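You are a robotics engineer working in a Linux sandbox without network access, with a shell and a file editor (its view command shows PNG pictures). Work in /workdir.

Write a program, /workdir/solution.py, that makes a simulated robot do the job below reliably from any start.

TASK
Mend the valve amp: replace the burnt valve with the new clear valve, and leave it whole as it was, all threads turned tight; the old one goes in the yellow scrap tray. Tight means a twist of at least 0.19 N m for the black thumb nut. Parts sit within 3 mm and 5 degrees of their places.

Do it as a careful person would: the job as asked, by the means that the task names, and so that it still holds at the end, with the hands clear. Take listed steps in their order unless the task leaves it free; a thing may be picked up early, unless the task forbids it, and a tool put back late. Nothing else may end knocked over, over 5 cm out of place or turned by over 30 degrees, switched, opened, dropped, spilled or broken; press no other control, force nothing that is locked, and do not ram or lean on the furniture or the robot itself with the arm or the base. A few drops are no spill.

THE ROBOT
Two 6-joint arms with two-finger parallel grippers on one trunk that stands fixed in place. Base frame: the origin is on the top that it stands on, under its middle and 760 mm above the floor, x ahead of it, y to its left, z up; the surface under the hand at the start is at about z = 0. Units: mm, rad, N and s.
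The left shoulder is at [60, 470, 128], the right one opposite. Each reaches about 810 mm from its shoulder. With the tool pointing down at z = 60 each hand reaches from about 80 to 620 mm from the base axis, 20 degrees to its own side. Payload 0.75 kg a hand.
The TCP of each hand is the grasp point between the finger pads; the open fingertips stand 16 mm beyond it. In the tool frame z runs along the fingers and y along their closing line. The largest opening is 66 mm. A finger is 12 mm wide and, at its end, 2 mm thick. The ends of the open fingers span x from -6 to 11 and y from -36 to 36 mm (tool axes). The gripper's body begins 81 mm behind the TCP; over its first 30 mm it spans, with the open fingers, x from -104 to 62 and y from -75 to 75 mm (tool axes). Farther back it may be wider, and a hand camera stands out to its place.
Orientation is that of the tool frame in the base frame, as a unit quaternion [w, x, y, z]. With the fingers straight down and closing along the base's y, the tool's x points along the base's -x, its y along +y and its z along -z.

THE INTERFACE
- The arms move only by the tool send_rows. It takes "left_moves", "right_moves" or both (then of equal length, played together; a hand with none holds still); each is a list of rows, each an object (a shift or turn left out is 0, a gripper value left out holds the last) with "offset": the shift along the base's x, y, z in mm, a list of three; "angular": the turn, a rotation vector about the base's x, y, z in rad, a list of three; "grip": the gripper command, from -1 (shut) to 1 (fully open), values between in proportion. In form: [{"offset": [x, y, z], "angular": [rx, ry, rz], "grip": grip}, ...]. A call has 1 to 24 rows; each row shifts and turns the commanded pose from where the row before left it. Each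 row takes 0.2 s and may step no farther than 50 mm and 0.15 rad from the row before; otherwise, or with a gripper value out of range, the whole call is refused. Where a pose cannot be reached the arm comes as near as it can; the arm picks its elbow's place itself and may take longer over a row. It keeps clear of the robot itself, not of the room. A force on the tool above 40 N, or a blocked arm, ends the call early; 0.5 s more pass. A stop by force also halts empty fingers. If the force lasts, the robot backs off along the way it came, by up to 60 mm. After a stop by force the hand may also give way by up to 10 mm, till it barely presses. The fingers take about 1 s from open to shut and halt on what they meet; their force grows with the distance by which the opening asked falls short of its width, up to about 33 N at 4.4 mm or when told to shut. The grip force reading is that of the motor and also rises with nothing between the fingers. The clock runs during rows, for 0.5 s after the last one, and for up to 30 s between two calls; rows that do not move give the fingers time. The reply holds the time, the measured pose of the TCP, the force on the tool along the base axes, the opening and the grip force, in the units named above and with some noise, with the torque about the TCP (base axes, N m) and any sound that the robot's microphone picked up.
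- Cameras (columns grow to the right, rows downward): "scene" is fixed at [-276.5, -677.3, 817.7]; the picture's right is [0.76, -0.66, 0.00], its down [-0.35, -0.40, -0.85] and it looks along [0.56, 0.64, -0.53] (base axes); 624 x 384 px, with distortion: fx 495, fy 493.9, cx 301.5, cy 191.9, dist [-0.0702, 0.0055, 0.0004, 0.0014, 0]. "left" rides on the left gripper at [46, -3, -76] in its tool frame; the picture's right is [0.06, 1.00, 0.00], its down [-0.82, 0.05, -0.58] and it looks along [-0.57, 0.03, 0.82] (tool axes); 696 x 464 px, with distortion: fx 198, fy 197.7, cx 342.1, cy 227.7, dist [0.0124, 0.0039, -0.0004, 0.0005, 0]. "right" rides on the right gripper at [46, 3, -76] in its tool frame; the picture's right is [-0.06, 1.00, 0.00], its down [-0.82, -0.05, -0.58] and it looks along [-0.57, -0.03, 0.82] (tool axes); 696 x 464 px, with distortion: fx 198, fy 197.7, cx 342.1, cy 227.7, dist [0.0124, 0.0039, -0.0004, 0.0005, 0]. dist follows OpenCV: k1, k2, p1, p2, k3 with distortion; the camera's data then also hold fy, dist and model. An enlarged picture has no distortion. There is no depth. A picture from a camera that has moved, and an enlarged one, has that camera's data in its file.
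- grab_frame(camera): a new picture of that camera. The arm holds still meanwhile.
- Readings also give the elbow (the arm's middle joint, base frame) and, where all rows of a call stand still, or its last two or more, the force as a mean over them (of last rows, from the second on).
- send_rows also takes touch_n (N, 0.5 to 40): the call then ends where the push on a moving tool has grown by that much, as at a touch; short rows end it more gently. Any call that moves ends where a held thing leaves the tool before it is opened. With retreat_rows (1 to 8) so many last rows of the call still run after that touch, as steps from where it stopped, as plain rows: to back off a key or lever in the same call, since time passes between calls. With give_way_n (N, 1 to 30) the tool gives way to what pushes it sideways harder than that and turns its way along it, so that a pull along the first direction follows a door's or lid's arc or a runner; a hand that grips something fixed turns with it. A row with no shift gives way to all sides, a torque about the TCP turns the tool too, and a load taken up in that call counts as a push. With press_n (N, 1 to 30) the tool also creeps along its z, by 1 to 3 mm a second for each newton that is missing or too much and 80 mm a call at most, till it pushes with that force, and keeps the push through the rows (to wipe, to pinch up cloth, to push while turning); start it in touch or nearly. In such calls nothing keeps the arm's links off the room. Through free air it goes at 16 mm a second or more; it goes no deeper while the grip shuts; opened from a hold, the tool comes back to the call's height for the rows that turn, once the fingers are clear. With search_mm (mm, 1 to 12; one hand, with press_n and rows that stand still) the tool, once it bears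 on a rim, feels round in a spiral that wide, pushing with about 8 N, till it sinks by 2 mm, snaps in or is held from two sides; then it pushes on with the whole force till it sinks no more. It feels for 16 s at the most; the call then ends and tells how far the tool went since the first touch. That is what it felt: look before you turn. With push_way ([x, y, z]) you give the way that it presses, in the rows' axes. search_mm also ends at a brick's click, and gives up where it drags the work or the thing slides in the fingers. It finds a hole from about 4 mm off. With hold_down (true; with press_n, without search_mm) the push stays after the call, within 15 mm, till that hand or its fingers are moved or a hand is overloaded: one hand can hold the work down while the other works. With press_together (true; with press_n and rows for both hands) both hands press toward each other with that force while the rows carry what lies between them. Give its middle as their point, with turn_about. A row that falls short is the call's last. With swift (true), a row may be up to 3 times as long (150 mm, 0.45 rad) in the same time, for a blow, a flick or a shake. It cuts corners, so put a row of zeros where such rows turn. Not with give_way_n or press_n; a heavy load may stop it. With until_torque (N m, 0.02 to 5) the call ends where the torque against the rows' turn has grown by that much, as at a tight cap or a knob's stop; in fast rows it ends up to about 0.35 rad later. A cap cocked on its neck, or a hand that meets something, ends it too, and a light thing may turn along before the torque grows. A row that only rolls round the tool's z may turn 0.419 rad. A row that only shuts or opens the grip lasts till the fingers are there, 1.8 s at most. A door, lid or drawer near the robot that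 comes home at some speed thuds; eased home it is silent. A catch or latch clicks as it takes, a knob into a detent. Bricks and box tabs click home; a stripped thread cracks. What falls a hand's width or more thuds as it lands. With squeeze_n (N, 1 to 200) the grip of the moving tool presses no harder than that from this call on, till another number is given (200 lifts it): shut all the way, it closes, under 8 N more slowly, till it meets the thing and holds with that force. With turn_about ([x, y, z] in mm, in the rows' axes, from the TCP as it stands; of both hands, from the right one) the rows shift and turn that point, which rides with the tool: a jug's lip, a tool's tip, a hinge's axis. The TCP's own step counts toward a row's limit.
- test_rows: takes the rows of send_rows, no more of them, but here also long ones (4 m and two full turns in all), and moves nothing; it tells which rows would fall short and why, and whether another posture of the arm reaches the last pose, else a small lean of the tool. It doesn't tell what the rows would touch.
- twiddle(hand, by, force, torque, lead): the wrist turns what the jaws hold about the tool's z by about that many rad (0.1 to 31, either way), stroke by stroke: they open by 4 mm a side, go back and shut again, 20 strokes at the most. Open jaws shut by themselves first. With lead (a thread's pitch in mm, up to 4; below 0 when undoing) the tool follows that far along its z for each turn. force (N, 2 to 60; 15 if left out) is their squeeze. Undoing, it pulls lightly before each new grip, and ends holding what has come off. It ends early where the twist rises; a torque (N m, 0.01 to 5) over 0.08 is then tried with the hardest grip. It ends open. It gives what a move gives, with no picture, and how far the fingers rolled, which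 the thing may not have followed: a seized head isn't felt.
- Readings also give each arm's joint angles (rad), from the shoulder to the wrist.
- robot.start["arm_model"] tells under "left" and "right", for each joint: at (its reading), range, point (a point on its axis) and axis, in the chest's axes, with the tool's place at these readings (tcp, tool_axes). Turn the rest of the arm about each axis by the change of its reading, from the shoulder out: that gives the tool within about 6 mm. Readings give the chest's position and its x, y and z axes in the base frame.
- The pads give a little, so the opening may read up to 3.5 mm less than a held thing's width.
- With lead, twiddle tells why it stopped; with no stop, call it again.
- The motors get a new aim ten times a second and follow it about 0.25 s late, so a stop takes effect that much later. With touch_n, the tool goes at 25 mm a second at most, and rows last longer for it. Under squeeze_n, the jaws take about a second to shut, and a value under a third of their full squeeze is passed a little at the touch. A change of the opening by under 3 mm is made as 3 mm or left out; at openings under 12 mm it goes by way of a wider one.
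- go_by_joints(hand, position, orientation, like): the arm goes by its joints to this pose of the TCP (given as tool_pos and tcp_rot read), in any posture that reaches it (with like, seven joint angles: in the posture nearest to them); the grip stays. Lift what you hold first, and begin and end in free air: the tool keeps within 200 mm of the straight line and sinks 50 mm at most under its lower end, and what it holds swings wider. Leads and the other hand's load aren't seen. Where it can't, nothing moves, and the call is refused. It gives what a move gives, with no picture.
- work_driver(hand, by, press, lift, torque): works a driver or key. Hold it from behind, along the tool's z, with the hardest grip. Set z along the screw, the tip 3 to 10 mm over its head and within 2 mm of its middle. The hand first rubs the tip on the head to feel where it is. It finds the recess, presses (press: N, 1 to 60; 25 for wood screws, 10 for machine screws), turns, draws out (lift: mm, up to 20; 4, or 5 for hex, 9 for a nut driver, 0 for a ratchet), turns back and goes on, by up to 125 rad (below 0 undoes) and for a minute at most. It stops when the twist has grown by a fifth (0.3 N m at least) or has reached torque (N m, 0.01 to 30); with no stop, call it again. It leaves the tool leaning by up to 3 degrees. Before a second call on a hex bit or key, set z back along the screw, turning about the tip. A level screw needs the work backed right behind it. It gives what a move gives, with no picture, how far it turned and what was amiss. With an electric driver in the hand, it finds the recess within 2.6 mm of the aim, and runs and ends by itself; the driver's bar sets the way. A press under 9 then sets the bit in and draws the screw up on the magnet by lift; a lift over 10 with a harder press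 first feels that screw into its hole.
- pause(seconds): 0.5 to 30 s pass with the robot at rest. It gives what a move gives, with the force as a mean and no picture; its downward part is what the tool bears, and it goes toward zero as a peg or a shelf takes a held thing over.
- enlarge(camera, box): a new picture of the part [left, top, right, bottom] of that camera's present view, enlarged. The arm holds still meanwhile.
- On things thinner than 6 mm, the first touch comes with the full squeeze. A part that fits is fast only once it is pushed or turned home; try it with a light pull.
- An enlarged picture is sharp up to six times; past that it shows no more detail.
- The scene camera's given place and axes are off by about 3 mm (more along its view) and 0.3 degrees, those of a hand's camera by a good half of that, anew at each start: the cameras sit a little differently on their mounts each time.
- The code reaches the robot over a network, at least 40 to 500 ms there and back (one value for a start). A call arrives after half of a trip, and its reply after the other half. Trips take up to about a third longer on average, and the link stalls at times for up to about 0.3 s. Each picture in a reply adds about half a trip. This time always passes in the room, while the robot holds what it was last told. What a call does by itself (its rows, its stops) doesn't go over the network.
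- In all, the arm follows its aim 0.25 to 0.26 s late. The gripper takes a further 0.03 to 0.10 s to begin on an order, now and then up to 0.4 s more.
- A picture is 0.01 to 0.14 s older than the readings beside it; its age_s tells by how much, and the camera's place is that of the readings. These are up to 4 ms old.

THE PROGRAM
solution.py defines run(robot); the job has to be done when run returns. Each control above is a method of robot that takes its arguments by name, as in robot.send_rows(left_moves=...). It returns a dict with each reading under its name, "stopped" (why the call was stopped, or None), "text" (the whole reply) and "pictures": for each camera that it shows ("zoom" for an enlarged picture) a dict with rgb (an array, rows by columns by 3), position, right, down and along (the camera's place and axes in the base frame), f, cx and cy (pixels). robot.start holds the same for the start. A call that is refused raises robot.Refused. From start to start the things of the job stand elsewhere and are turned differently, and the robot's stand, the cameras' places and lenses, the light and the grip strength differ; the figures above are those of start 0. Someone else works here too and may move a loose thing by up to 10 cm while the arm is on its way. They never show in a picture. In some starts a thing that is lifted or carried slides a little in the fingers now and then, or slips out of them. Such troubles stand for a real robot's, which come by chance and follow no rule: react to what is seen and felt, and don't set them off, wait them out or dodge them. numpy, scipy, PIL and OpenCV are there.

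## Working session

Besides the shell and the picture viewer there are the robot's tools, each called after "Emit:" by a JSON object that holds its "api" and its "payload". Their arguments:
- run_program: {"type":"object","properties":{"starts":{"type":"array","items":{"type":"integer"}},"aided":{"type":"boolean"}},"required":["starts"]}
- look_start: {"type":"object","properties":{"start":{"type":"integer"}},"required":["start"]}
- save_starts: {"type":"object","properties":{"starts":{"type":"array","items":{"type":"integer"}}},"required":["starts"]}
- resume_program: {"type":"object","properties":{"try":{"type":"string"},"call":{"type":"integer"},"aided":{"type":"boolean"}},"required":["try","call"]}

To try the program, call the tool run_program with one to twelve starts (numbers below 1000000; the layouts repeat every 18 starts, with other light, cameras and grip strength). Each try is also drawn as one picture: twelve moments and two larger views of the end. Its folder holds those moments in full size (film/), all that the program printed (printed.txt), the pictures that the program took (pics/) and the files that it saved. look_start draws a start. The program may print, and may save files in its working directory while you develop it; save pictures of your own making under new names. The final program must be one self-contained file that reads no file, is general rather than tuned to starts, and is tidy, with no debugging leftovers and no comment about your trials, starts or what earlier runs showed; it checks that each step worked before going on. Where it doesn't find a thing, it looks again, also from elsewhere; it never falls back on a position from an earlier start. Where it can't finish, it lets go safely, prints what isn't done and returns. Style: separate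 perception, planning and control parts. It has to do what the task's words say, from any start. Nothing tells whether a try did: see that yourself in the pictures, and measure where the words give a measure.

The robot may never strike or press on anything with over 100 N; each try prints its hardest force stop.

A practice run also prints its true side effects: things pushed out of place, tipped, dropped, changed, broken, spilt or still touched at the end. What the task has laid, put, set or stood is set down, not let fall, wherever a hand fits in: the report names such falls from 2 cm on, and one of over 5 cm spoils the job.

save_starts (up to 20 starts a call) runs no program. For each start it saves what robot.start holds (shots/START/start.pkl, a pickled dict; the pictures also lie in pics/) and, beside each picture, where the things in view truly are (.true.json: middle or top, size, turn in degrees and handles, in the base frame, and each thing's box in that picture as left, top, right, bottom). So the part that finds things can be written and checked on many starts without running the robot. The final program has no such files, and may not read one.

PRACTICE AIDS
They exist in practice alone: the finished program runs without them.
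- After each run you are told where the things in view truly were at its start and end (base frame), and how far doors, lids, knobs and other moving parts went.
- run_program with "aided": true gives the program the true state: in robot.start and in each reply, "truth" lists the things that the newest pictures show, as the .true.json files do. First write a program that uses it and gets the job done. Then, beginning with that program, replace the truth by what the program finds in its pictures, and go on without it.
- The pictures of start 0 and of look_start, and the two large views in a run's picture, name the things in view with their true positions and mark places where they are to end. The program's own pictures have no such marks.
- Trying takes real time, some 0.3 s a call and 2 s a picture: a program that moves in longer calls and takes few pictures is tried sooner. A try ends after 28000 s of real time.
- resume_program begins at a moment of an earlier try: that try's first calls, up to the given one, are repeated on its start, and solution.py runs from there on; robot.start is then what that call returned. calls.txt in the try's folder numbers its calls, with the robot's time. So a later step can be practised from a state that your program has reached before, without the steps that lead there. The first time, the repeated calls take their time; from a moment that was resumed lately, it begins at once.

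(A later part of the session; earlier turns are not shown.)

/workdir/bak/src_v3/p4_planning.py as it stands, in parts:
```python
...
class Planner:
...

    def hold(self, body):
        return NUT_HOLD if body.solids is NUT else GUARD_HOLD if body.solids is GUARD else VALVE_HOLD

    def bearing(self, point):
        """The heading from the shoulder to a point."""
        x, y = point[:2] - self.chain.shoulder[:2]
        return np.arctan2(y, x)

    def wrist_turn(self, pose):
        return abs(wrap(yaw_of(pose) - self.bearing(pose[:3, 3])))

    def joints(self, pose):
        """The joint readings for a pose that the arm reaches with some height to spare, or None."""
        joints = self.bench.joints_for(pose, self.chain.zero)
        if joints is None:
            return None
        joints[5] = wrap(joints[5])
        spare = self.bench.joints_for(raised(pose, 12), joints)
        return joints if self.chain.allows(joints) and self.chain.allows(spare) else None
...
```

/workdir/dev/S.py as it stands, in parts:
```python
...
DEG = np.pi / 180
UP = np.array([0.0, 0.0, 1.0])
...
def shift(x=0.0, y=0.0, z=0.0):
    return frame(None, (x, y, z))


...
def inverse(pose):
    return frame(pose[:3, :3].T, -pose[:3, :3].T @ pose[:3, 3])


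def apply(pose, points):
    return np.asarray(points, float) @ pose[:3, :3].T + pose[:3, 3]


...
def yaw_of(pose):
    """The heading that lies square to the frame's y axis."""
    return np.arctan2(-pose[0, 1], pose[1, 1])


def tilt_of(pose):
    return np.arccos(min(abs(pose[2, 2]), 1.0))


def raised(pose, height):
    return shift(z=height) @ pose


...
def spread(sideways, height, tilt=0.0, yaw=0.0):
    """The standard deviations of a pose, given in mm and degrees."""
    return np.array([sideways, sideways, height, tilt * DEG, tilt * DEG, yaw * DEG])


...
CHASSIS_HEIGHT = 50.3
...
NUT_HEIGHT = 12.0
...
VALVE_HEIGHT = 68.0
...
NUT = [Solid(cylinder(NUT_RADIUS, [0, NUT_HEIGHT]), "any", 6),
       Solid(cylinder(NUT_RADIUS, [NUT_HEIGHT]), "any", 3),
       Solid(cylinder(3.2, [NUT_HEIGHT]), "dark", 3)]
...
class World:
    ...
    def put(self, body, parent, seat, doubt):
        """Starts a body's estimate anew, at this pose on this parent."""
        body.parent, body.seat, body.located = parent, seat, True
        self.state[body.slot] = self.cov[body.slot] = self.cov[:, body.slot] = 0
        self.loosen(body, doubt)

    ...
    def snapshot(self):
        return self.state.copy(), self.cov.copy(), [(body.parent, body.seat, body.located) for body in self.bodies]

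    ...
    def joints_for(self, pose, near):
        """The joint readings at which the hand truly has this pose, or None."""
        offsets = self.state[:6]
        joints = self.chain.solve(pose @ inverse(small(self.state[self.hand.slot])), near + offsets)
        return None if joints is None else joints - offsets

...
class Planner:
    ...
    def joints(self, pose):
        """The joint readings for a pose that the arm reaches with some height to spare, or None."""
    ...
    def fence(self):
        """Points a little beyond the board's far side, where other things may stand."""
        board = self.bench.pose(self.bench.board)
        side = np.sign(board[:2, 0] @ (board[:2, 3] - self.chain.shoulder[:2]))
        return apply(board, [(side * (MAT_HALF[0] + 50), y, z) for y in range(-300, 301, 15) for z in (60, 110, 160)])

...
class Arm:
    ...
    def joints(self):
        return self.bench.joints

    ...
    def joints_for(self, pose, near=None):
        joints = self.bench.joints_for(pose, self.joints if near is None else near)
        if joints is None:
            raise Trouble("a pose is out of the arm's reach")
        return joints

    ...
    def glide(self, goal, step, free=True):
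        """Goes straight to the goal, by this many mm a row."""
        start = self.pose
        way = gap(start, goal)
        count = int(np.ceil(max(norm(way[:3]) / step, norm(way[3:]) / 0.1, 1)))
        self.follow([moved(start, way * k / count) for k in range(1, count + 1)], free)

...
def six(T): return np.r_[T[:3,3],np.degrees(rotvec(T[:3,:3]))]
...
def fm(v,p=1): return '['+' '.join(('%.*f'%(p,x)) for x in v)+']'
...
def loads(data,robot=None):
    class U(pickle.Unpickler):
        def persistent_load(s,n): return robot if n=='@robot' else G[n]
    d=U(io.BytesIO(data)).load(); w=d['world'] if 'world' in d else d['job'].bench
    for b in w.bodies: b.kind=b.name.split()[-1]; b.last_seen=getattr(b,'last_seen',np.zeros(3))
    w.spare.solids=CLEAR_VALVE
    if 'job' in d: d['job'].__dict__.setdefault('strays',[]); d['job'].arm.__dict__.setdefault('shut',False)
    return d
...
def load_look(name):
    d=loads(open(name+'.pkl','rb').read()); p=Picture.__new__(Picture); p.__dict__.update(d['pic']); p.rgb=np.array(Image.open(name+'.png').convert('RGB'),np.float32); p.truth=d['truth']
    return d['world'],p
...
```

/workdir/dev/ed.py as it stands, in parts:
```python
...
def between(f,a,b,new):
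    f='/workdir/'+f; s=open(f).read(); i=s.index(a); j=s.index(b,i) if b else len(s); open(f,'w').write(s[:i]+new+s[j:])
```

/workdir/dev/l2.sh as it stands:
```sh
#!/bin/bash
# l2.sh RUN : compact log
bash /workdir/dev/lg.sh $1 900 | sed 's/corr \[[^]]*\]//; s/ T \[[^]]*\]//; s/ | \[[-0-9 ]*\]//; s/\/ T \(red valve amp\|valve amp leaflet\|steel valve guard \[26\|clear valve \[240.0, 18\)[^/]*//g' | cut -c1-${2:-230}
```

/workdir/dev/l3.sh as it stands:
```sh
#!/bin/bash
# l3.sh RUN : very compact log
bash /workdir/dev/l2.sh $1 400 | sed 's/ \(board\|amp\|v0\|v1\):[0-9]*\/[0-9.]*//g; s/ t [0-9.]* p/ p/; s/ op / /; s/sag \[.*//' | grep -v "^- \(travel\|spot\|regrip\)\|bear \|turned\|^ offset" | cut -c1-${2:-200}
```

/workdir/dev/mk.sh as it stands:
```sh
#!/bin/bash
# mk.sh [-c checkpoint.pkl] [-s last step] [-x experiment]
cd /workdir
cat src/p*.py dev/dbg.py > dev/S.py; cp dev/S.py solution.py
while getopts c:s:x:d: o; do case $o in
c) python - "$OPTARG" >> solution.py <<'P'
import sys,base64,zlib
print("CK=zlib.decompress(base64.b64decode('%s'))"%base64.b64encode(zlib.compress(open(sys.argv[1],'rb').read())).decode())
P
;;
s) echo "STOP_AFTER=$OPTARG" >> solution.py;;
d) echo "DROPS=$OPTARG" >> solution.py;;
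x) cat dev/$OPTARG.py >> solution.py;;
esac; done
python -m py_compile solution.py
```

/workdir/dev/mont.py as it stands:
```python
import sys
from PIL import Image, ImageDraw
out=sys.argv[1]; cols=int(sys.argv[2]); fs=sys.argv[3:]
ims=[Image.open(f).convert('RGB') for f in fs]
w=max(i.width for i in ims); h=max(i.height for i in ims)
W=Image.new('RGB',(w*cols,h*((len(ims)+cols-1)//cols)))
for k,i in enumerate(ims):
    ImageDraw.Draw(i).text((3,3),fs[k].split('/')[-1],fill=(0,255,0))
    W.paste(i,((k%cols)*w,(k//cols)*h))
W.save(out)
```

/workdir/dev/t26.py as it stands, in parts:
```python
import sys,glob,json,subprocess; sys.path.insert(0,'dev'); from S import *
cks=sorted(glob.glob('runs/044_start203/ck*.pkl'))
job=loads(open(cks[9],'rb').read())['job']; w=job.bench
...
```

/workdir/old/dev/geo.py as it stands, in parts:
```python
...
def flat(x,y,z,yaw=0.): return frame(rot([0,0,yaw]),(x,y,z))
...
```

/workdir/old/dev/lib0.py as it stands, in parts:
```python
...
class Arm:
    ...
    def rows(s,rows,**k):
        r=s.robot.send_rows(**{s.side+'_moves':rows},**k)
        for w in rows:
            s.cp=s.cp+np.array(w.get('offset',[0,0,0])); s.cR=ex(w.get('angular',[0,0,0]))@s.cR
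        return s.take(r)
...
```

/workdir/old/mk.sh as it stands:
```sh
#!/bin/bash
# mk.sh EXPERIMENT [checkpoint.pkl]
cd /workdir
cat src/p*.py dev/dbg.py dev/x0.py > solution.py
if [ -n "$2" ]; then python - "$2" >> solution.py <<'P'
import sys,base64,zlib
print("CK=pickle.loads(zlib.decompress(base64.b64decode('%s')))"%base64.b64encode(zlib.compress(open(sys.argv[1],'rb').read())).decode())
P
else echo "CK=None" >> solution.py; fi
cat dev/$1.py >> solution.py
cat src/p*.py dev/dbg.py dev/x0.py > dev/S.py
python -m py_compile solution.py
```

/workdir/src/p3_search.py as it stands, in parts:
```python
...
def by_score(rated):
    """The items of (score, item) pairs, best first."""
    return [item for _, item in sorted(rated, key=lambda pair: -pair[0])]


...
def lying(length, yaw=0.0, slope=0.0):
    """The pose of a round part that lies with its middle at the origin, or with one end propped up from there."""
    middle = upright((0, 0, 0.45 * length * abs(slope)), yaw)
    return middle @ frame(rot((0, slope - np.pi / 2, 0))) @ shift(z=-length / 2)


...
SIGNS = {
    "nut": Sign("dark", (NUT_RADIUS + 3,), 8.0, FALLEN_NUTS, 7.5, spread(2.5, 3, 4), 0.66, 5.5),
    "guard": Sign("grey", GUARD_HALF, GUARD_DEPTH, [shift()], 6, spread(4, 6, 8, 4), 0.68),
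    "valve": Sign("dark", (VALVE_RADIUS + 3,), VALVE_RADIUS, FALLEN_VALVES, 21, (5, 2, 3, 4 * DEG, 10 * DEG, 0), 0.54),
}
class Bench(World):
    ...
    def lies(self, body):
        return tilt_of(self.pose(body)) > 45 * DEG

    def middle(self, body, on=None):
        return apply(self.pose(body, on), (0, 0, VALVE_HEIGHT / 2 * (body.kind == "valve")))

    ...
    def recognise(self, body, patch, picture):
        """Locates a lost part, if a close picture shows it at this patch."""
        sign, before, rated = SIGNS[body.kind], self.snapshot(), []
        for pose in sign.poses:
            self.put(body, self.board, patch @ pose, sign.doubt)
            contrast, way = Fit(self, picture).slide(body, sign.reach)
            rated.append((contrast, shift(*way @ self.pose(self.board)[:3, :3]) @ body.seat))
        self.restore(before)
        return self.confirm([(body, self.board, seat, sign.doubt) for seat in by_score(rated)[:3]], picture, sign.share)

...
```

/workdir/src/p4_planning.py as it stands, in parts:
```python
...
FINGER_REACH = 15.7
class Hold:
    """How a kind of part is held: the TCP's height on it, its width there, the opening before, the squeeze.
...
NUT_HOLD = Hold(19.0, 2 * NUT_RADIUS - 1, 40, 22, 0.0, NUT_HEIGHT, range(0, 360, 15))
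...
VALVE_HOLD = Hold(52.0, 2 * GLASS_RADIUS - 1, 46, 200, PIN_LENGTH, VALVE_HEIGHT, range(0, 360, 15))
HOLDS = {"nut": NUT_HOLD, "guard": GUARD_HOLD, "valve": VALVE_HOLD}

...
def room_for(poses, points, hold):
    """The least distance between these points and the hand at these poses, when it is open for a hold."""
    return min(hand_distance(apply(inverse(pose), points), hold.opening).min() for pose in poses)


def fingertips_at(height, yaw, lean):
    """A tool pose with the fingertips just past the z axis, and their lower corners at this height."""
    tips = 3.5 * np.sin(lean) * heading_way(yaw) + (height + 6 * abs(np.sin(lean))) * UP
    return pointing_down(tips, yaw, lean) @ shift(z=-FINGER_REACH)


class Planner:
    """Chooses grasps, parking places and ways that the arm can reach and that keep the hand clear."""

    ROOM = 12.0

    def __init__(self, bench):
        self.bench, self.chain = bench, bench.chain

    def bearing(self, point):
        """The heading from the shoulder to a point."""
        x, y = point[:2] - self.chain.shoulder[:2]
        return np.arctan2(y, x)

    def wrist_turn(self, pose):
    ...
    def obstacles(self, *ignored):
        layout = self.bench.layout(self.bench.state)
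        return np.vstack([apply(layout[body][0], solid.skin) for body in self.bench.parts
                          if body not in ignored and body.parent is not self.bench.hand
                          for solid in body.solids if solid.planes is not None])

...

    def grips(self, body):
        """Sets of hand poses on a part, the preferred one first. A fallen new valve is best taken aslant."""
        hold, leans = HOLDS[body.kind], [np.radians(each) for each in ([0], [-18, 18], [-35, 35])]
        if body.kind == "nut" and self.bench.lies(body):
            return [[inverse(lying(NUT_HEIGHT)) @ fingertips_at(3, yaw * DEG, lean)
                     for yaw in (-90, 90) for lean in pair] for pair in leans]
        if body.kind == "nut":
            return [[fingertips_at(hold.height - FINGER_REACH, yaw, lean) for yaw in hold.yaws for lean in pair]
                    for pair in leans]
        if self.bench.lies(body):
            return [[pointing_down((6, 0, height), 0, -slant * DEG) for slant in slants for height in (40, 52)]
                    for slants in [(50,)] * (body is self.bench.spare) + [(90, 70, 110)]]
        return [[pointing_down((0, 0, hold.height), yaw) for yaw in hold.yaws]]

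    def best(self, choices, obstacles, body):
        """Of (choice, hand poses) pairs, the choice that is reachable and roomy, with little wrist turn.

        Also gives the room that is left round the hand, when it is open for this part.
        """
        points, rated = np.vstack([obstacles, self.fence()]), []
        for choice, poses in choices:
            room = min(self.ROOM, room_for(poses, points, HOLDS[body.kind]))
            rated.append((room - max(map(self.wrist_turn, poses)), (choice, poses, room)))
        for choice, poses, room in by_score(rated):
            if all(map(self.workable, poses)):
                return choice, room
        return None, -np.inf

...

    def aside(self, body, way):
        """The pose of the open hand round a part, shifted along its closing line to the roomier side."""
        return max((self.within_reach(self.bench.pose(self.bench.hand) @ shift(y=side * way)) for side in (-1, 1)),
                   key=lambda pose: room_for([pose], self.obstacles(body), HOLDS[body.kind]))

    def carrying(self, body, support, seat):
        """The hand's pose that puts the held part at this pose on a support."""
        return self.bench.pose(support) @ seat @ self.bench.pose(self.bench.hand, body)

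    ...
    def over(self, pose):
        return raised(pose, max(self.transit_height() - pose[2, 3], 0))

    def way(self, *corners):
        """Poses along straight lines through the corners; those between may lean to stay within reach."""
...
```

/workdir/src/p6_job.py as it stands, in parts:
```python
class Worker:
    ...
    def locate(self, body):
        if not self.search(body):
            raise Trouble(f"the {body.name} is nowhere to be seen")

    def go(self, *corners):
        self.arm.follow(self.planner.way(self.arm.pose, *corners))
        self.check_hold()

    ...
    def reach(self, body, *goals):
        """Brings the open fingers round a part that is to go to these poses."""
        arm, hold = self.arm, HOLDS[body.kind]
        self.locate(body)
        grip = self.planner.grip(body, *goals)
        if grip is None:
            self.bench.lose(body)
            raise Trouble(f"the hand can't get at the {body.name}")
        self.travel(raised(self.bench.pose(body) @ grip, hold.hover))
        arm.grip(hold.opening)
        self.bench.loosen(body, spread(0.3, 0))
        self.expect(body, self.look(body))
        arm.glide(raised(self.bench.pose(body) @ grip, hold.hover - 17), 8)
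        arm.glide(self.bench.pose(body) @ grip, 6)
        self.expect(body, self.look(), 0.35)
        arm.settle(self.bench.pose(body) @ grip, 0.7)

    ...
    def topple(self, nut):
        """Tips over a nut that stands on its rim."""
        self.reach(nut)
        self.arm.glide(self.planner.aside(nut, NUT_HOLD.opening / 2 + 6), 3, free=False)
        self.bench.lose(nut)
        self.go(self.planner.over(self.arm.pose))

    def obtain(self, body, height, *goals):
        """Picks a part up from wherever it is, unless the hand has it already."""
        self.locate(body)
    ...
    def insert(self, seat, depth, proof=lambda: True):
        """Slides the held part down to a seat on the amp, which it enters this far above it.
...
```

```bash
cd /workdir && python - <<'E'
import sys; sys.path.insert(0,'dev'); from ed import *
P='src/p4_planning.py'; S='src/p3_search.py'; J='src/p6_job.py'
sub(S,'''        return apply(self.pose(body, on), (0, 0, VALVE_HEIGHT / 2 * (body.kind == "valve")))''',
'''        return apply(self.pose(body, on), {"valve": VALVE_HEIGHT, "nut": NUT_HEIGHT}.get(body.kind, 0) / 2 * UP)''')
sub(S,'''    def middle(self, body, on=None):''','''    def on_rim(self, body):
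        return body.kind == "nut" and body is not self.held and self.lies(body)

    def middle(self, body, on=None):''')
sub(S,'''        """Locates a lost part, if a close picture shows it at this patch."""
        sign, before, rated = SIGNS[body.kind], self.snapshot(), []
        for pose in sign.poses:''','''        """Locates a lost part, if a close picture shows it at this patch. On other parts, a nut can only lie flat."""
        sign, before, rated = SIGNS[body.kind], self.snapshot(), []
        for pose in sign.poses[:1] if body.kind == "nut" and patch[2, 3] > sign.height + 5 else sign.poses:''')
sub(P,'''HOLDS = {"nut"''','''POKE = Hold(19.0, 0, 0, 22, 0.0, NUT_HEIGHT, range(90, 271, 15))
HOLDS = {"nut"''')
between(P,'    def grips(self, body):','        if body.kind == "nut":\n','''    def hold(self, body):
        return POKE if self.bench.on_rim(body) else HOLDS[body.kind]

    def pokes(self, nut):
        """Sets of poses for the shut fingers before a nut on its rim, first those that push it toward free room."""
        others = cKDTree(apply(inverse(self.bench.pose(nut)), self.obstacles(nut)))
        sides = [inverse(lying(NUT_HEIGHT, yaw)) for yaw in (0, np.pi)]
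        sets = [[side @ shift(-20) @ fingertips_at(2, yaw, lean) for yaw in POKE.yaws for lean in leans]
                for side in by_score((others.query(apply(side, (25, 0, 0)))[0], side) for side in sides)
                for leans in self.LEANS]
        return [[pose for pose in poses if room_for([pose], NUT[0].skin, POKE) > 1] for poses in sets]

    def grips(self, body):
        """Sets of hand poses on a part, the preferred one first. A fallen new valve is best taken aslant."""
        hold = self.hold(body)
        if hold is POKE:
            return self.pokes(body)
''')
sub(P,'''for yaw in hold.yaws for lean in pair]
                    for pair in leans]''','''for yaw in hold.yaws for lean in leans]
                    for leans in self.LEANS]''')
sub(P,'''    ROOM = 12.0
''','''    ROOM = 12.0
    LEANS = [np.radians(leans) for leans in ([0], [-18, 18], [-35, 35])]
''')
sub(P,'room_for(poses, points, HOLDS[body.kind]))','room_for(poses, points, self.hold(body)))')
between(P,'    def aside(self','    def carrying(','')
sub(J,'''        """Brings the open fingers round a part that is to go to these poses."""
        arm, hold = self.arm, HOLDS[body.kind]
        self.locate(body)
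        grip = self.planner.grip(body, *goals)''','''        """Brings the fingers to a part that is to go to these poses."""
        self.locate(body)
        arm, hold, grip = self.arm, self.planner.hold(body), self.planner.grip(body, *goals)''')
sub(J,'''        self.arm.glide(self.planner.aside(nut, NUT_HOLD.opening / 2 + 6), 3, free=False)
''','''        way = self.bench.middle(nut) - apply(self.arm.pose, FINGER_REACH * UP)
        self.arm.glide(shift(*1.3 * way[:2]) @ self.arm.pose, 3, free=False)
''')
sub(J,'''        self.go(self.planner.over(self.arm.pose))

    def obtain''','''        self.go(self.planner.over(self.arm.pose))
        self.arm.grip(66)

    def obtain''')
E
bash dev/mk.sh -c runs/045_start101/ck436.pkl; awk 'length>120{print FILENAME": "FNR}' src/*.py
```

```text
(no output)
```

Emit:
{"api": "resume_program", "payload": {"try": "045_start101", "call": 436, "aided": true}}

```text
start 101: the program ran to its end; ended at 839 s after 174 calls; force stops 0; side effects: none; picture: runs/049_start101/film.png
truly, at the start (base frame, mm): red valve amp middle [258.0, 150.0, 88.0], turned -90.0 degrees; steel valve guard middle [240.0, 150.0, 146.0], turned -90.0 degrees; clear valve middle [240.0, 186.0, 103.0], turned -90.0 degrees; clear valve middle [220.0, -35.0, 54.0], turned -90.0 degrees; black thumb nut middle [240.0, 242.0, 158.0], turned -90.0 degrees; black thumb nut middle [240.0, 58.0, 158.0], turned -90.0 degrees; burnt valve middle [240.0, 114.0, 103.0], turned -90.0 degrees; amp scrap top [309.0, -82.0, 15.0], turned -90.0 degrees; music box lid middle [268.0, -630.0, 80.0], turned to -0.0 degrees (shut 0.0, open 100.0); coffee mill crank middle [490.0, -383.0, 101.0], turned to 0.0 degrees (shut 0.0, open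 360.0); coffee bean jar middle [470.0, -470.0, 50.0], turned -90.0 degrees; valve amp leaflet middle [464.0, 356.0, 133.0], turned -90.0 degrees; coffee pot middle [270.0, -263.0, 45.0], turned 90.0 degrees; music box crank middle [280.0, -657.0, 40.0], turned to 0.0 degrees (shut 0.0, open 360.0); music box middle [270.0, -630.0, 38.0], turned -90.0 degrees; tea glass middle [450.0, -620.0, 43.0], turned 90.0 degrees
truly, at the end (base frame, mm): red valve amp middle [258.0, 150.0, 88.0], turned -90.0 degrees; steel valve guard middle [240.0, 151.0, 145.0], turned -90.0 degrees; clear valve middle [240.0, 186.0, 103.0], turned -90.0 degrees; clear valve middle [240.0, 114.0, 103.0], turned -89.0 degrees; black thumb nut middle [240.0, 242.0, 158.0], turned -54.0 degrees; black thumb nut middle [240.0, 58.0, 158.0], turned -117.0 degrees; burnt valve middle [308.0, -77.0, 31.0], turned -173.0 degrees; amp scrap top [309.0, -82.0, 15.0], turned -90.0 degrees; music box lid middle [268.0, -630.0, 80.0], turned to -0.0 degrees (shut 0.0, open 100.0); coffee mill crank middle [490.0, -383.0, 101.0], turned to 0.0 degrees (shut 0.0, open 360.0); coffee bean jar middle [470.0, -470.0, 50.0], turned -90.0 degrees; repair work board middle [265.0, 150.0, 13.0], turned -90.0 degrees; coffee pot middle [270.0, -263.0, 45.0], turned 90.0 degrees; music box crank middle [280.0, -657.0, 40.0], turned to 0.0 degrees (shut 0.0, open 360.0); soda stand head middle [530.0, 70.0, 385.0], slid to 0.0 (shut 0.0, open 150.0); music box middle [270.0, -630.0, 38.0], turned -90.0 degrees
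truly, parts that move: music box lid turns from 0 (shut) to 100 (open) degrees: -0 at the start, -0 to -0 on the way, -0 at the end; coffee mill crank turns from 0 (shut) to 360 (open) degrees: 0 at the start, 0 to 0 on the way, 0 at the end; music box crank turns from 0 (shut) to 360 (open) degrees: 0 at the start, 0 to 0 on the way, 0 at the end; soda stand head slides from 0 (shut) to 150 (open) mm: 0 at the start, 0 to 0 on the way, 0 at the end; soda siphon stand gas button slides from 0 (shut) to 6 (open) mm: -0 at the start, -0 to -0 on the way, -0 at the end
The amp is mended.
```

```bash
cd /workdir && bash dev/l3.sh 049_start101 190 | grep -v "not shown" | sed -n 8,75p
```

```text
#450 4r [-36.8 -4.7 -0.4] -0.00 p [220.7 288.2 289.9] J6 0.890 F [0.8 -2.9 1.3] 66.0 0.1
#451 look guard:188/0.98 nut0:33/0.58 | hand [-44.5 138.9 280.1 -0.1 0.4 -0.2] 
 patches nut1 ['[240 303 19]', '[185 365 19]', '[220 214 69]', '[223 71 69]']
 confirm True [237.2 304.7 23.9 75.4 -65.4 75.1] mid [238.0 298.8 23.8] / T black thumb nut [237.0, 296.0, 23.0] 7.0 90 / T black thumb nut [240.0, 58.0, 158.0] -117.0 0
- topple
- reach
#454 15r [18.7 29.4 -218.1] 0.90 p [237.8 319.4 75.6] J6 1.225 F [0.5 -0.3 1.2] 66.0 0.1
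#455 1r [0.0 0.0 0.0] 0.00 g0 p [237.7 319.6 73.8] J6 1.225 F [1.0 -1.0 1.3] 0.0 4.1
#456 look nut1:17/0.59 | hand [-27.1 169.6 63.5 -13.9 10.9 52.4] 
#457 look nut1:52/0.81 | hand [-27.2 169.5 63.2 -14.0 10.8 52.5] 
#458 3r [-2.9 -2.1 -18.3] -0.02 p [236.3 319.3 56.7] J6 1.187 F [0.2 0.1 2.0] 0.0 4.8
#459 3r [-0.4 -0.5 -16.4] -0.00 p [235.8 318.6 40.8] J6 1.159 F [0.5 0.4 1.5] 0.0 4.2
#460 look nut1:16/0.81 | hand [-29.2 168.3 30.1 -14.1 11.0 51.8] 
 settled [0.0 -0.2 -0.1 -0.1 0.2 -0.1] beside 0.28 
#461 9r [10.0 -28.8 4.2] 0.01 p [241.7 292.9 41.7] J6 1.225 F [-2.7 2.3 0.1] 0.0 4.1
#462 6r [-2.2 3.0 168.4] -0.00 p [241.6 292.4 204.7] J6 1.443 F [-0.5 0.2 -2.1] 0.0 4.5
#463 1r [0.0 0.0 0.0] 0.00 g66 p [242.0 292.5 206.4] J6 1.443 F [-1.0 -0.7 -2.8] 66.0 0.1
- reach
#464 look guard:119/0.97 | hand [-23.0 142.8 196.5 -14.3 10.7 51.3] 
 patches nut1 ['[263 325 19]', '[225 264 69]', '[245 432 19]', '[245 305 19]']
#470 10r [-1.2 6.2 84.2] -0.90 p [243.8 298.6 289.3] J6 0.794 F [0.2 0.1 -3.1] 66.0 0.0
#471 look guard:222/0.97 nut0:34/0.68 | hand [-21.4 149.3 279.3 -0.4 0.1 0.0] 
 patches nut1 ['[188 307 19]', '[235 261 69]', '[185 430 19]', '[233 382 19]']
#477 3r [-22.4 -9.2 -5.8] 0.01 p [223.0 288.2 288.2] J6 0.876 F [3.1 -0.8 2.7] 66.0 0.3
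#478 look guard:195/0.98 nut0:33/0.58 | hand [-42.0 138.9 278.4 -0.2 0.1 -0.5] 
 patches nut1 ['[188 365 19]', '[220 214 69]', '[260 362 19]', '[223 71 69]']
#484 6r [104.9 -2.9 1.2] 0.00 p [322.5 285.6 286.9] J6 0.654 F [-3.6 1.8 -3.7] 66.0 0.1
#485 look guard:140/1.00 | hand [57.6 136.2 277.1 0.1 0.4 -0.2] 
 patches nut1 ['[220 264 69]', '[285 285 19]', '[353 365 19]', '[325 -120 19]']
#491 9r [-203.9 4.6 -0.1] 0.00 p [122.9 287.8 290.4] J6 1.288 F [1.7 -2.0 1.3] 66.0 0.1
#492 look guard:62/0.74 | hand [-141.9 138.6 280.2 -0.4 -0.2 0.2] 
 patches nut1 ['[240 280 19]', '[90 427 8]', '[103 375 8]', '[218 211 69]']
 confirm True [246.1 282.6 10.9 0.1 -0.3 -0.0] mid [246.0 282.5 16.9] / T black thumb nut [242.0, 279.0, 17.0] 29.0 180 / T black thumb nut [240.0, 58.0, 158.0] -117.0 0
#495 20r [123.3 -3.0 -230.1] 1.49 p [243.1 288.3 62.8] J6 1.347 F [0.6 0.3 1.4] 66.0 0.1
#496 1r [0.0 0.0 0.0] 0.00 g40 p [242.0 288.5 60.8] J6 1.332 F [0.0 -0.1 0.9] 39.0 0.0
#497 look nut1:52/0.96 | hand [-22.7 138.7 50.7 -34.8 0.4 88.8] 
#498 look nut1:147/0.93 | hand [-22.6 138.7 50.7 -34.8 0.4 88.8] 
#499 2r [-3.1 -3.8 -15.8] -0.01 p [241.0 284.3 46.7] J6 1.229 F [1.3 0.4 1.6] 39.0 0.0
#500 3r [1.5 2.4 -16.4] 0.01 p [241.1 285.4 30.4] J6 1.129 F [-0.6 -0.2 1.8] 39.0 0.1
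#501 look nut1:62/0.90 | hand [-23.5 135.5 20.8 -35.3 0.8 88.7] 
#502 2r [2.9 -1.3 2.7] 0.01 p [241.8 285.7 30.3] J6 1.133 F [-0.2 0.2 0.0] 39.0 0.0
 settled [-0.2 0.3 -0.3 -0.2 -0.2 -0.1] beside 0.41 
#503 1r [0.0 0.0 0.0] 0.00 g0 squeeze_n=22 p [241.7 285.8 30.3] J6 1.136 F [0.3 -1.2 0.3] 23.1 18.9
- lift
#504 2r [1.8 -1.3 8.7] 0.00 p [240.7 285.6 35.2] J6 1.166 F [0.6 -1.2 -4.2] 23.1 19.7
#505 2r [-1.5 0.1 20.1] 0.00 p [240.3 285.6 54.7] J6 1.297 F [-0.9 -1.2 -2.6] 23.1 18.7
#506 look nut1:47/0.98 | hand [-24.6 135.7 45.2 -35.6 1.3 89.3]  | held [-24.9 128.3 25.4 -0.9 0.7 -1.0] grip [-0.1 7.1 19.9 -34.7 0.0 90.3] / T black thumb nut [240.0, 279.0, 42.0] 29.0 180
- park
#507 17r [-4.8 140.9 2.4] -0.77 p [239.7 424.5 65.5] J6 0.532 F [0.8 -0.5 1.4] 23.1 19.2
#508 look nut1:47/0.96 | hand [-25.0 274.1 54.5 -24.5 24.1 45.8]  | held [-29.7 269.1 34.5 0.4 -0.2 -44.5] grip [-0.1 7.0 20.0 -34.8 0.0 90.3] / T black thumb nut [235.0, 420.0, 51.0] -15.0 
#509 4r [-0.6 0.9 -28.5] -0.01 p [239.2 424.4 36.4] J6 0.475 F [1.0 -0.8 1.6] 23.1 19.5
#510 4r [0.1 0.5 -7.7] 0.00 p [239.8 425.8 30.4] J6 0.468 F [-0.5 2.6 12.5] 23.0 19.1
- release
#512 1r [0.0 0.0 0.0] 0.00 g40 p [239.7 426.0 30.4] J6 0.468 F [-2.0 0.2 1.2] 40.0 0.1
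#513 5r [1.9 1.3 36.4] 0.00 p [240.3 427.6 64.2] J6 0.532 F [0.3 0.4 -1.9] 40.0 0.0
#514 look nut1:52/1.00 | hand [-24.4 277.3 53.7 -24.3 24.5 45.7] 
#515 look nut1:142/0.92 | hand [-24.3 277.1 53.8 -24.3 24.5 45.7] 
- reach
#516 21r [-10.5 -7.7 -6.3] -1.04 p [232.5 420.7 63.6] J6 0.051 F [-0.5 -0.4 1.6] 40.0 0.0
#517 1r [0.0 0.0 0.0] 0.00 g40 p [233.3 420.6 62.2] J6 0.051 F [0.0 0.3 2.0] 40.0 0.0
#518 look nut1:56/0.98 | hand [-31.6 270.0 51.8 -0.3 0.5 -15.3] 
#519 look nut1:152/0.92 | hand [-31.8 269.8 51.7 -0.2 0.4 -15.3] 
#520 3r [2.4 0.3 -17.4] 0.02 p [236.1 420.8 45.2] J6 0.065 F [-0.1 0.5 2.1] 40.0 0.1
#521 3r [-0.8 0.1 -16.0] -0.01 p [234.5 420.8 28.9] J6 0.058 F [0.5 0.5 1.4] 40.0 0.1
#522 look nut1:72/0.88 | hand [-30.6 270.2 18.0 -0.0 0.2 -15.1] 
 settled [0.5 0.1 0.9 -0.0 -0.2 0.2] beside 0.29 
#523 1r [0.0 0.0 0.0] 0.00 g0 squeeze_n=22 p [234.4 420.7 28.2] J6 0.052 F [1.2 -2.2 2.3] 24.1 18.8
- lift
```

```bash
cd /workdir && python - <<'E'
import sys,glob; sys.path.insert(0,'dev'); from S import *
f=sorted(glob.glob('runs/049_start101/L*.pkl'))[-1]; w,p=load_look(f[:-4]); print(f)
for t in p.truth:
    if 'nut' in t['name']: print(t)
E
grep "turned" runs/049_start101/log.txt | tail -22 | tr -d '\n'; python dev/mont.py v/m.png 2 runs/049_start101/L515.png $(ls runs/049_start101/L*.png | tail -1);  bash dev/mk.sh -c runs/045_start103/ck079.pkl
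```

```text
runs/049_start101/L609.pkl
{'name': 'black thumb nut', 'centre': [240.0, 242.0, 158.0], 'size': [25.0, 25.0, 12.0], 'yaw': -54.0, 'tilt': 180, 'foot_top_z': [152.0, 164.0]}
{'name': 'black thumb nut', 'centre': [240.0, 58.0, 158.0], 'size': [25.0, 25.0, 12.0], 'yaw': -117.0, 'tilt': 0, 'foot_top_z': [152.0, 164.0]}
   turned 5.673 twist 0.08   turned 5.674 twist 0.07   turned 5.667 twist 0.06   turned 5.677 twist 0.06   turned 5.677 twist 0.09   turned 5.679 twist 0.08   turned 2.639 twist 0.05   turned 0.142 twist 0.09   turned 0.150 twist 0.09   turned 0.144 twist 0.10   turned 0.146 twist 0.08   turned 0.149 twist 0.08   turned 0.150 twist 0.15   turned 0.142 twist 0.24   turned 0.071 twist 0.30   turned 0.069 twist 0.35   turned 0.076 twist 0.28   turned 0.070 twist 0.19   turned 0.074 twist 0.08   turned 0.140 twist 0.39   turned 0.066 twist 0.46
```

View /workdir/v/m.png

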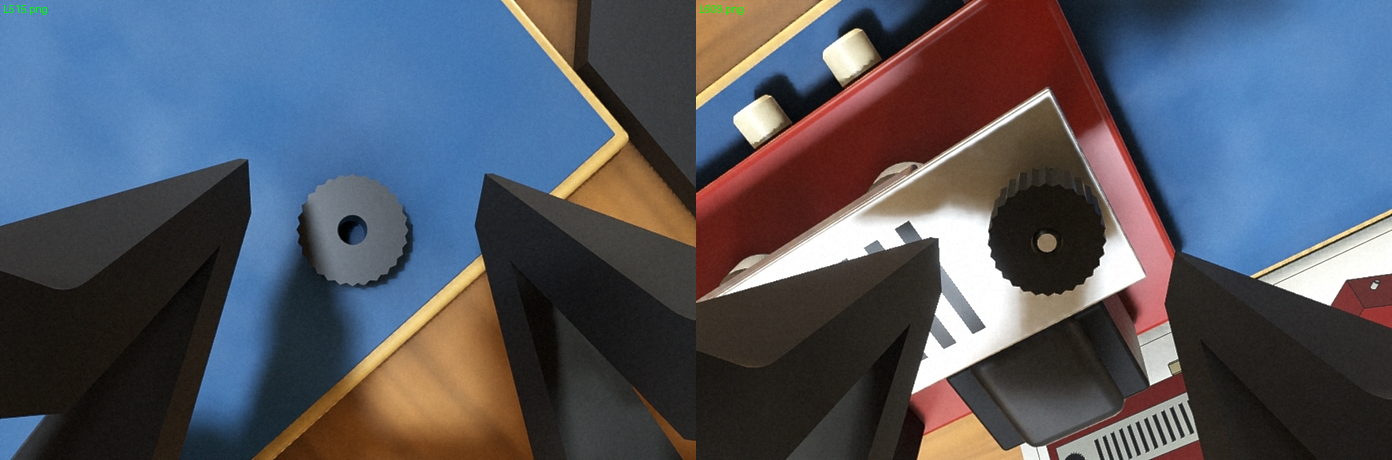

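Emit:
{"api": "resume_program", "payload": {"try": "045_start103", "call": 79, "aided": true}}

```text
start 103: the program ran to its end; ended at 405 s after 254 calls; force stops 0; side effects: none; picture: runs/050_start103/film.png
truly, at the start (base frame, mm): red valve amp middle [258.0, 150.0, 88.0], turned -90.0 degrees; steel valve guard middle [240.0, 150.0, 146.0], turned -90.0 degrees; clear valve middle [240.0, 186.0, 103.0], turned -90.0 degrees; clear valve middle [220.0, -35.0, 54.0], turned -90.0 degrees; black thumb nut middle [240.0, 242.0, 158.0], turned -90.0 degrees; black thumb nut middle [240.0, 58.0, 158.0], turned -90.0 degrees; burnt valve middle [240.0, 114.0, 103.0], turned -90.0 degrees; amp scrap top [309.0, -82.0, 15.0], turned -90.0 degrees; music box lid middle [268.0, -630.0, 80.0], turned to -0.0 degrees (shut 0.0, open 100.0); coffee mill crank middle [490.0, -383.0, 101.0], turned to 0.0 degrees (shut 0.0, open 360.0); coffee bean jar middle [470.0, -470.0, 50.0], turned -90.0 degrees; music box crank middle [280.0, -657.0, 40.0], turned to 0.0 degrees (shut 0.0, open 360.0); music box middle [270.0, -630.0, 38.0], turned -90.0 degrees; valve amp leaflet middle [464.0, 356.0, 133.0], turned -90.0 degrees; coffee pot middle [270.0, -263.0, 45.0], turned 90.0 degrees; tea glass middle [450.0, -620.0, 43.0], turned 90.0 degrees
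truly, at the end (base frame, mm): red valve amp middle [258.0, 150.0, 88.0], turned -90.0 degrees; steel valve guard middle [265.0, 340.0, 18.0], turned 0.0 degrees; clear valve middle [240.0, 186.0, 103.0], turned -90.0 degrees; clear valve middle [240.0, 114.0, 103.0], turned -91.0 degrees; black thumb nut middle [235.0, 421.0, 17.0], turned -122.0 degrees; black thumb nut middle [241.0, 19.0, 17.0], turned 51.0 degrees; burnt valve middle [308.0, -76.0, 31.0], turned -171.0 degrees; amp scrap top [310.0, -87.0, 15.0], turned -90.0 degrees; music box lid middle [268.0, -630.0, 80.0], turned to -0.0 degrees (shut 0.0, open 100.0); soda stand head middle [530.0, 70.0, 385.0], slid to 0.0 (shut 0.0, open 150.0); soda siphon stand gas button middle [530.0, 70.0, 411.0], slid to -0.0 (shut 0.0, open 6.0); coffee mill crank middle [490.0, -383.0, 101.0], turned to 0.0 degrees (shut 0.0, open 360.0); repair work board middle [265.0, 150.0, 13.0], turned -90.0 degrees; coffee bean jar middle [470.0, -470.0, 50.0], turned -90.0 degrees; music box crank middle [280.0, -657.0, 40.0], turned to 0.0 degrees (shut 0.0, open 360.0); music box middle [270.0, -630.0, 38.0], turned -90.0 degrees
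truly, parts that move: music box lid turns from 0 (shut) to 100 (open) degrees: -0 at the start, -0 to -0 on the way, -0 at the end; coffee mill crank turns from 0 (shut) to 360 (open) degrees: 0 at the start, 0 to 0 on the way, 0 at the end; music box crank turns from 0 (shut) to 360 (open) degrees: 0 at the start, 0 to 0 on the way, 0 at the end; soda stand head slides from 0 (shut) to 150 (open) mm: 0 at the start, 0 to 0 on the way, 0 at the end; soda siphon stand gas button slides from 0 (shut) to 6 (open) mm: -0 at the start, -0 to -0 on the way, -0 at the end
Trouble: the hand can't get at the thumb nut.
Trouble: the hand can't get at the thumb nut.
Trouble: the hand can't get at the thumb nut.
Trouble: the hand can't get at the thumb nut.
Trouble: the hand can't get at the thumb nut.
Not done: put the guard back; screw the first thumb nut tight; screw the second thumb nut tight; take the hand away.
```

```bash
cd /workdir && ls runs/050_start103/ck* | tr '\n' ' '; grep "== STEP\|confirm\|topple" runs/050_start103/log.txt | cut -c1-120 | head -20; cat > dev/t32.py <<'E'
import sys,glob; sys.path.insert(0,'dev'); from S import *
job=loads(open(sorted(glob.glob('runs/050_start103/ck*.pkl'))[-1],'rb').read())['job']; w=job.bench; P=job.planner; nut=w.nuts[0]
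print(fm(six(w.pose(nut,w.amp))))
pts=np.vstack([P.obstacles(nut),P.fence()]); pl=w.pose(nut)
for lean in(-35,-18,0,18,35):
  for yaw in range(0,360,15):
    g=fingertips_at(3.3,yaw*DEG,lean*DEG); poses=[raised(pl,h)@g for h in range(0,81,20)]
    r=[room_for([p],pts,NUT_HOLD) for p in poses]
    if min(r)>-4: print(lean,round(yaw_of(poses[0])/DEG),fm(r,0),[None if (j:=P.joints(raised(p,30))) is None else round(j[4],2) for p in poses], fm(w.joints_for(poses[0],P.chain.zero),2) if w.joints_for(poses[0],P.chain.zero) is not None else None)
print(P.chain.limits.T)
E
python dev/t32.py
```

```text
runs/050_start103/ck079.pkl runs/050_start103/ck089.pkl runs/050_start103/ck166.pkl runs/050_start103/ck186.pkl runs/050_start103/ck190.pkl runs/050_start103/ck211.pkl runs/050_start103/ck221.pkl runs/050_start103/ck258.pkl runs/050_start103/ck311.pkl runs/050_start103/ck317.pkl runs/050_start103/ck323.pkl runs/050_start103/ck329.pkl == STEP 1 take off the first thumb nut call 79
   confirm True [254.9 6.0 23.8 -71.8 -67.6 -71.7] mid [255.3 12.0 23.8]
== STEP 2 take off the second thumb nut call 89
== STEP 3 take off the guard call 166
== STEP 4 tell which valve is burnt call 186
== STEP 5 pull the burnt valve call 190
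== STEP 6 lay the burnt valve in the scrap tray call 211
== STEP 7 plug in the new valve call 221
== STEP 8 put the guard back call 258
- topple
   confirm True [259.2 27.7 12.2 -0.1 0.6 -0.0] mid [259.3 27.7 18.2]
== STEP 8 put the guard back call 311
   confirm True [260.4 28.8 12.1 -0.2 0.4 0.2] mid [260.4 28.8 18.1]
== STEP 8 put the guard back call 317
   confirm True [261.0 29.1 12.1 -0.2 0.3 0.2] mid [261.0 29.1 18.1]
== STEP 8 put the guard back call 323
   confirm True [261.6 29.5 12.1 -0.2 0.0 0.3] mid [261.6 29.5 18.1]
== STEP 8 put the guard back call 329
   confirm True [262.0 29.8 12.1 -0.2 -0.1 0.4] mid [262.0 29.8 18.1]
[-23.7 -130.3 1.3 -0.3 0.2 -1.9]
-35 -120 [-2 -2 1 15 17] [np.float64(1.86), np.float64(1.91), np.float64(1.96), np.float64(2.02), np.float64(2.08)] [1.35 0.90 0.91 -0.39 1.79 -0.79]
-35 -105 [2 2 4 18 20] [np.float64(2.04), np.float64(2.1), None, None, None] [1.30 1.01 0.70 -0.30 1.97 -0.62]
-35 -90 [7 7 8 22 22] [None, None, None, None, None] [1.25 1.13 0.46 -0.19 2.14 -0.43]
-35 -75 [3 3 5 19 21] [None, None, None, None, None] None
-35 -60 [-1 -1 1 15 18] [None, None, None, None, None] None
35 60 [-2 -2 1 15 17] [np.float64(1.86), np.float64(1.9), np.float64(1.96), np.float64(2.01), np.float64(2.08)] [1.35 0.90 0.91 -0.39 1.79 2.35]
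35 75 [0 2 4 18 20] [np.float64(2.04), np.float64(2.1), None, None, None] [1.30 1.01 0.70 -0.30 1.96 2.52]
35 90 [2 7 8 22 22] [None, None, None, None, None] [1.25 1.13 0.46 -0.19 2.13 2.71]
35 105 [2 3 5 19 21] [None, None, None, None, None] None
35 120 [-1 -1 1 15 18] [None, None, None, None, None] None
[[-3.05 -1.82  0.03 -3.05 -1.83 -3.05]
 [ 3.05  1.22  3.11  3.05  2.2   3.05]]
```

```bash
cd /workdir && cat > dev/t28.py <<'E'
import sys,glob; sys.path.insert(0,'dev'); from S import *
cks=sorted(glob.glob('runs/044_start203/ck*.pkl'))
maps=[]
for step in sys.argv[1:]:
  job=loads(open(cks[int(step)],'rb').read())['job']; w=job.bench; P=job.planner; nut=w.nuts[0]; rows=[]
  for x in range(110,-131,-20):
    row=''
    for y in [-230,-210,-190,-170,-150,-140,-130,*range(-110,111,20),130,140,150,170]:
        z=CHASSIS_HEIGHT if abs(x)<70 and abs(y)<115 else 0 if abs(x)<100 else -11
        w.put(nut,w.amp,shift(x,y,z),spread(0,0))
        o=P.obstacles(nut)-apply(w.pose(nut),(0,0,7))
        if ((norm(o[:,:2],axis=1)<12)&(abs(o[:,2])<5.5)).any() or (20<x<66 and 20<abs(y)<90): row+=' #'; continue
        g=P.grip(nut); row+=' X' if g is None else ' %d'%(tilt_of(g)/DEG/10)
    rows.append('%4d'%x+row)
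  maps.append(rows)
for r in zip(*maps): print('  |'.join(r))
E
sed -i 's/for leans in (\[0\], \[-18, 18\], \[-35, 35\])/for leans in ([0], [-18, 18], [-27, 27], [-36, 36])/' src/p4_planning.py; bash dev/mk.sh; time python dev/t28.py 8 9
```

```text
 110 X X X X X X X X X X X X X X X X X X X X X X X  | 110 X X X X X X X X X X X X X X X X X X X X X X X
  90 # # # # X X X X X X X X X X X X X X X X X X #  |  90 # # # # X X X X X X X X X X X X X X X X X 1 1
  70 # # # X X X X # # # # # # # # # # # # 3 1 2 #  |  70 # # # X X X X # # # # # # # # # # # # 3 1 1 0
  50 # # # X 0 0 X 1 # # # # X 0 # # # # 1 1 0 0 #  |  50 # # # X 0 3 X 1 # # # # X 0 # # # # 1 1 1 0 0
  30 # # # 0 0 0 1 1 # # # # X X # # # # 1 1 0 0 #  |  30 # # # 0 0 1 1 1 # # # # X X # # # # 1 1 1 0 0
  10 # # # 0 0 1 1 1 X # # # X X X # # X 1 1 1 0 #  |  10 # # # 1 1 1 X 2 X # # # X X X # # X 2 3 1 1 0
 -10 # # # # 1 1 X 1 # X # # X X # # X # 1 2 1 1 #  | -10 # # # # 2 2 X 2 # X # # X X # # X # 2 3 2 2 0
 -30 X # # # # 2 2 1 # 3 # # # # # # 3 # 1 2 2 1 #  | -30 X # # # # 2 X 2 # X # # # # # # X # 2 3 2 2 1
 -50 1 # X # # 0 1 1 1 1 2 # 3 3 # 2 1 1 1 1 0 0 #  | -50 1 # X # # X 2 1 3 3 3 # 3 3 # 3 3 3 1 3 2 1 0
 -70 0 # # # # 0 1 # # # # # # # # # # # # 1 0 0 #  | -70 0 # # # # 1 1 # # # # # # # # # # # # 1 1 0 0
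 -90 0 0 0 0 0 0 0 1 1 X X X X X X X X 1 1 0 0 0 #  | -90 0 0 0 0 0 0 1 2 2 X X X X X X X X 2 2 1 0 0 0
-110 0 0 0 0 0 0 0 0 0 0 1 1 0 0 1 1 0 0 0 0 0 0 0  |-110 0 0 0 0 0 0 0 1 1 1 1 1 1 1 1 1 1 1 1 0 0 0 0
-130 0 0 0 0 0 0 0 0 0 0 0 0 0 0 0 0 0 0 0 0 0 0 0  |-130 0 0 0 0 0 0 0 0 0 0 0 0 0 0 0 0 0 0 0 0 0 0 0
real	1m33.885s
user	1m33.999s
sys	0m0.068s
```

```bash
cd /workdir && bash dev/mk.sh -c runs/050_start103/ck311.pkl -s 8
```

```text
(no output)
```

Emit:
{"api": "resume_program", "payload": {"try": "050_start103", "call": 311, "aided": true}}

```text
start 103: the program ran to its end; ended at 441 s after 63 calls; force stops 0; side effects: none; picture: runs/051_start103/film.png
truly, at the start (base frame, mm): red valve amp middle [258.0, 150.0, 88.0], turned -90.0 degrees; steel valve guard middle [240.0, 150.0, 146.0], turned -90.0 degrees; clear valve middle [240.0, 186.0, 103.0], turned -90.0 degrees; clear valve middle [220.0, -35.0, 54.0], turned -90.0 degrees; black thumb nut middle [240.0, 242.0, 158.0], turned -90.0 degrees; black thumb nut middle [240.0, 58.0, 158.0], turned -90.0 degrees; burnt valve middle [240.0, 114.0, 103.0], turned -90.0 degrees; amp scrap top [309.0, -82.0, 15.0], turned -90.0 degrees; music box lid middle [268.0, -630.0, 80.0], turned to -0.0 degrees (shut 0.0, open 100.0); coffee mill crank middle [490.0, -383.0, 101.0], turned to 0.0 degrees (shut 0.0, open 360.0); coffee bean jar middle [470.0, -470.0, 50.0], turned -90.0 degrees; music box crank middle [280.0, -657.0, 40.0], turned to 0.0 degrees (shut 0.0, open 360.0); music box middle [270.0, -630.0, 38.0], turned -90.0 degrees; valve amp leaflet middle [464.0, 356.0, 133.0], turned -90.0 degrees; coffee pot middle [270.0, -263.0, 45.0], turned 90.0 degrees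; tea glass middle [450.0, -620.0, 43.0], turned 90.0 degrees
truly, at the end (base frame, mm): red valve amp middle [258.0, 150.0, 88.0], turned -90.0 degrees; steel valve guard middle [265.0, 340.0, 18.0], turned 0.0 degrees; clear valve middle [240.0, 186.0, 103.0], turned -90.0 degrees; clear valve middle [240.0, 114.0, 103.0], turned -90.0 degrees; black thumb nut middle [235.0, 421.0, 17.0], turned -122.0 degrees; black thumb nut middle [244.0, 22.0, 17.0], turned 21.0 degrees; burnt valve middle [310.0, -75.0, 31.0], turned -173.0 degrees; amp scrap top [310.0, -87.0, 15.0], turned -90.0 degrees; music box lid middle [268.0, -630.0, 80.0], turned to -0.0 degrees (shut 0.0, open 100.0); yellow scrap tray middle [310.0, -87.0, 22.0], turned -90.0 degrees; repair work board middle [265.0, 150.0, 13.0], turned -90.0 degrees; coffee mill crank middle [490.0, -383.0, 101.0], turned to 0.0 degrees (shut 0.0, open 360.0); soda stand head middle [530.0, 70.0, 385.0], slid to 0.0 (shut 0.0, open 150.0); coffee bean jar middle [470.0, -470.0, 50.0], turned -90.0 degrees; soda siphon stand gas button middle [530.0, 70.0, 411.0], slid to -0.0 (shut 0.0, open 6.0); music box crank middle [280.0, -657.0, 40.0], turned to 0.0 degrees (shut 0.0, open 360.0)
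truly, parts that move: music box lid turns from 0 (shut) to 100 (open) degrees: -0 at the start, -0 to -0 on the way, -0 at the end; coffee mill crank turns from 0 (shut) to 360 (open) degrees: 0 at the start, 0 to 0 on the way, 0 at the end; music box crank turns from 0 (shut) to 360 (open) degrees: 0 at the start, 0 to 0 on the way, 0 at the end; soda stand head slides from 0 (shut) to 150 (open) mm: 0 at the start, 0 to 0 on the way, 0 at the end; soda siphon stand gas button slides from 0 (shut) to 6 (open) mm: -0 at the start, -0 to -0 on the way, -0 at the end
Trouble: the hand can't get at the thumb nut.
Trouble: the hand can't get at the thumb nut.
Trouble: the hand can't get at the thumb nut.
Trouble: the hand can't get at the thumb nut.
Trouble: the hand can't get at the thumb nut.
Not done: put the guard back; screw the first thumb nut tight; screw the second thumb nut tight; take the hand away.
```

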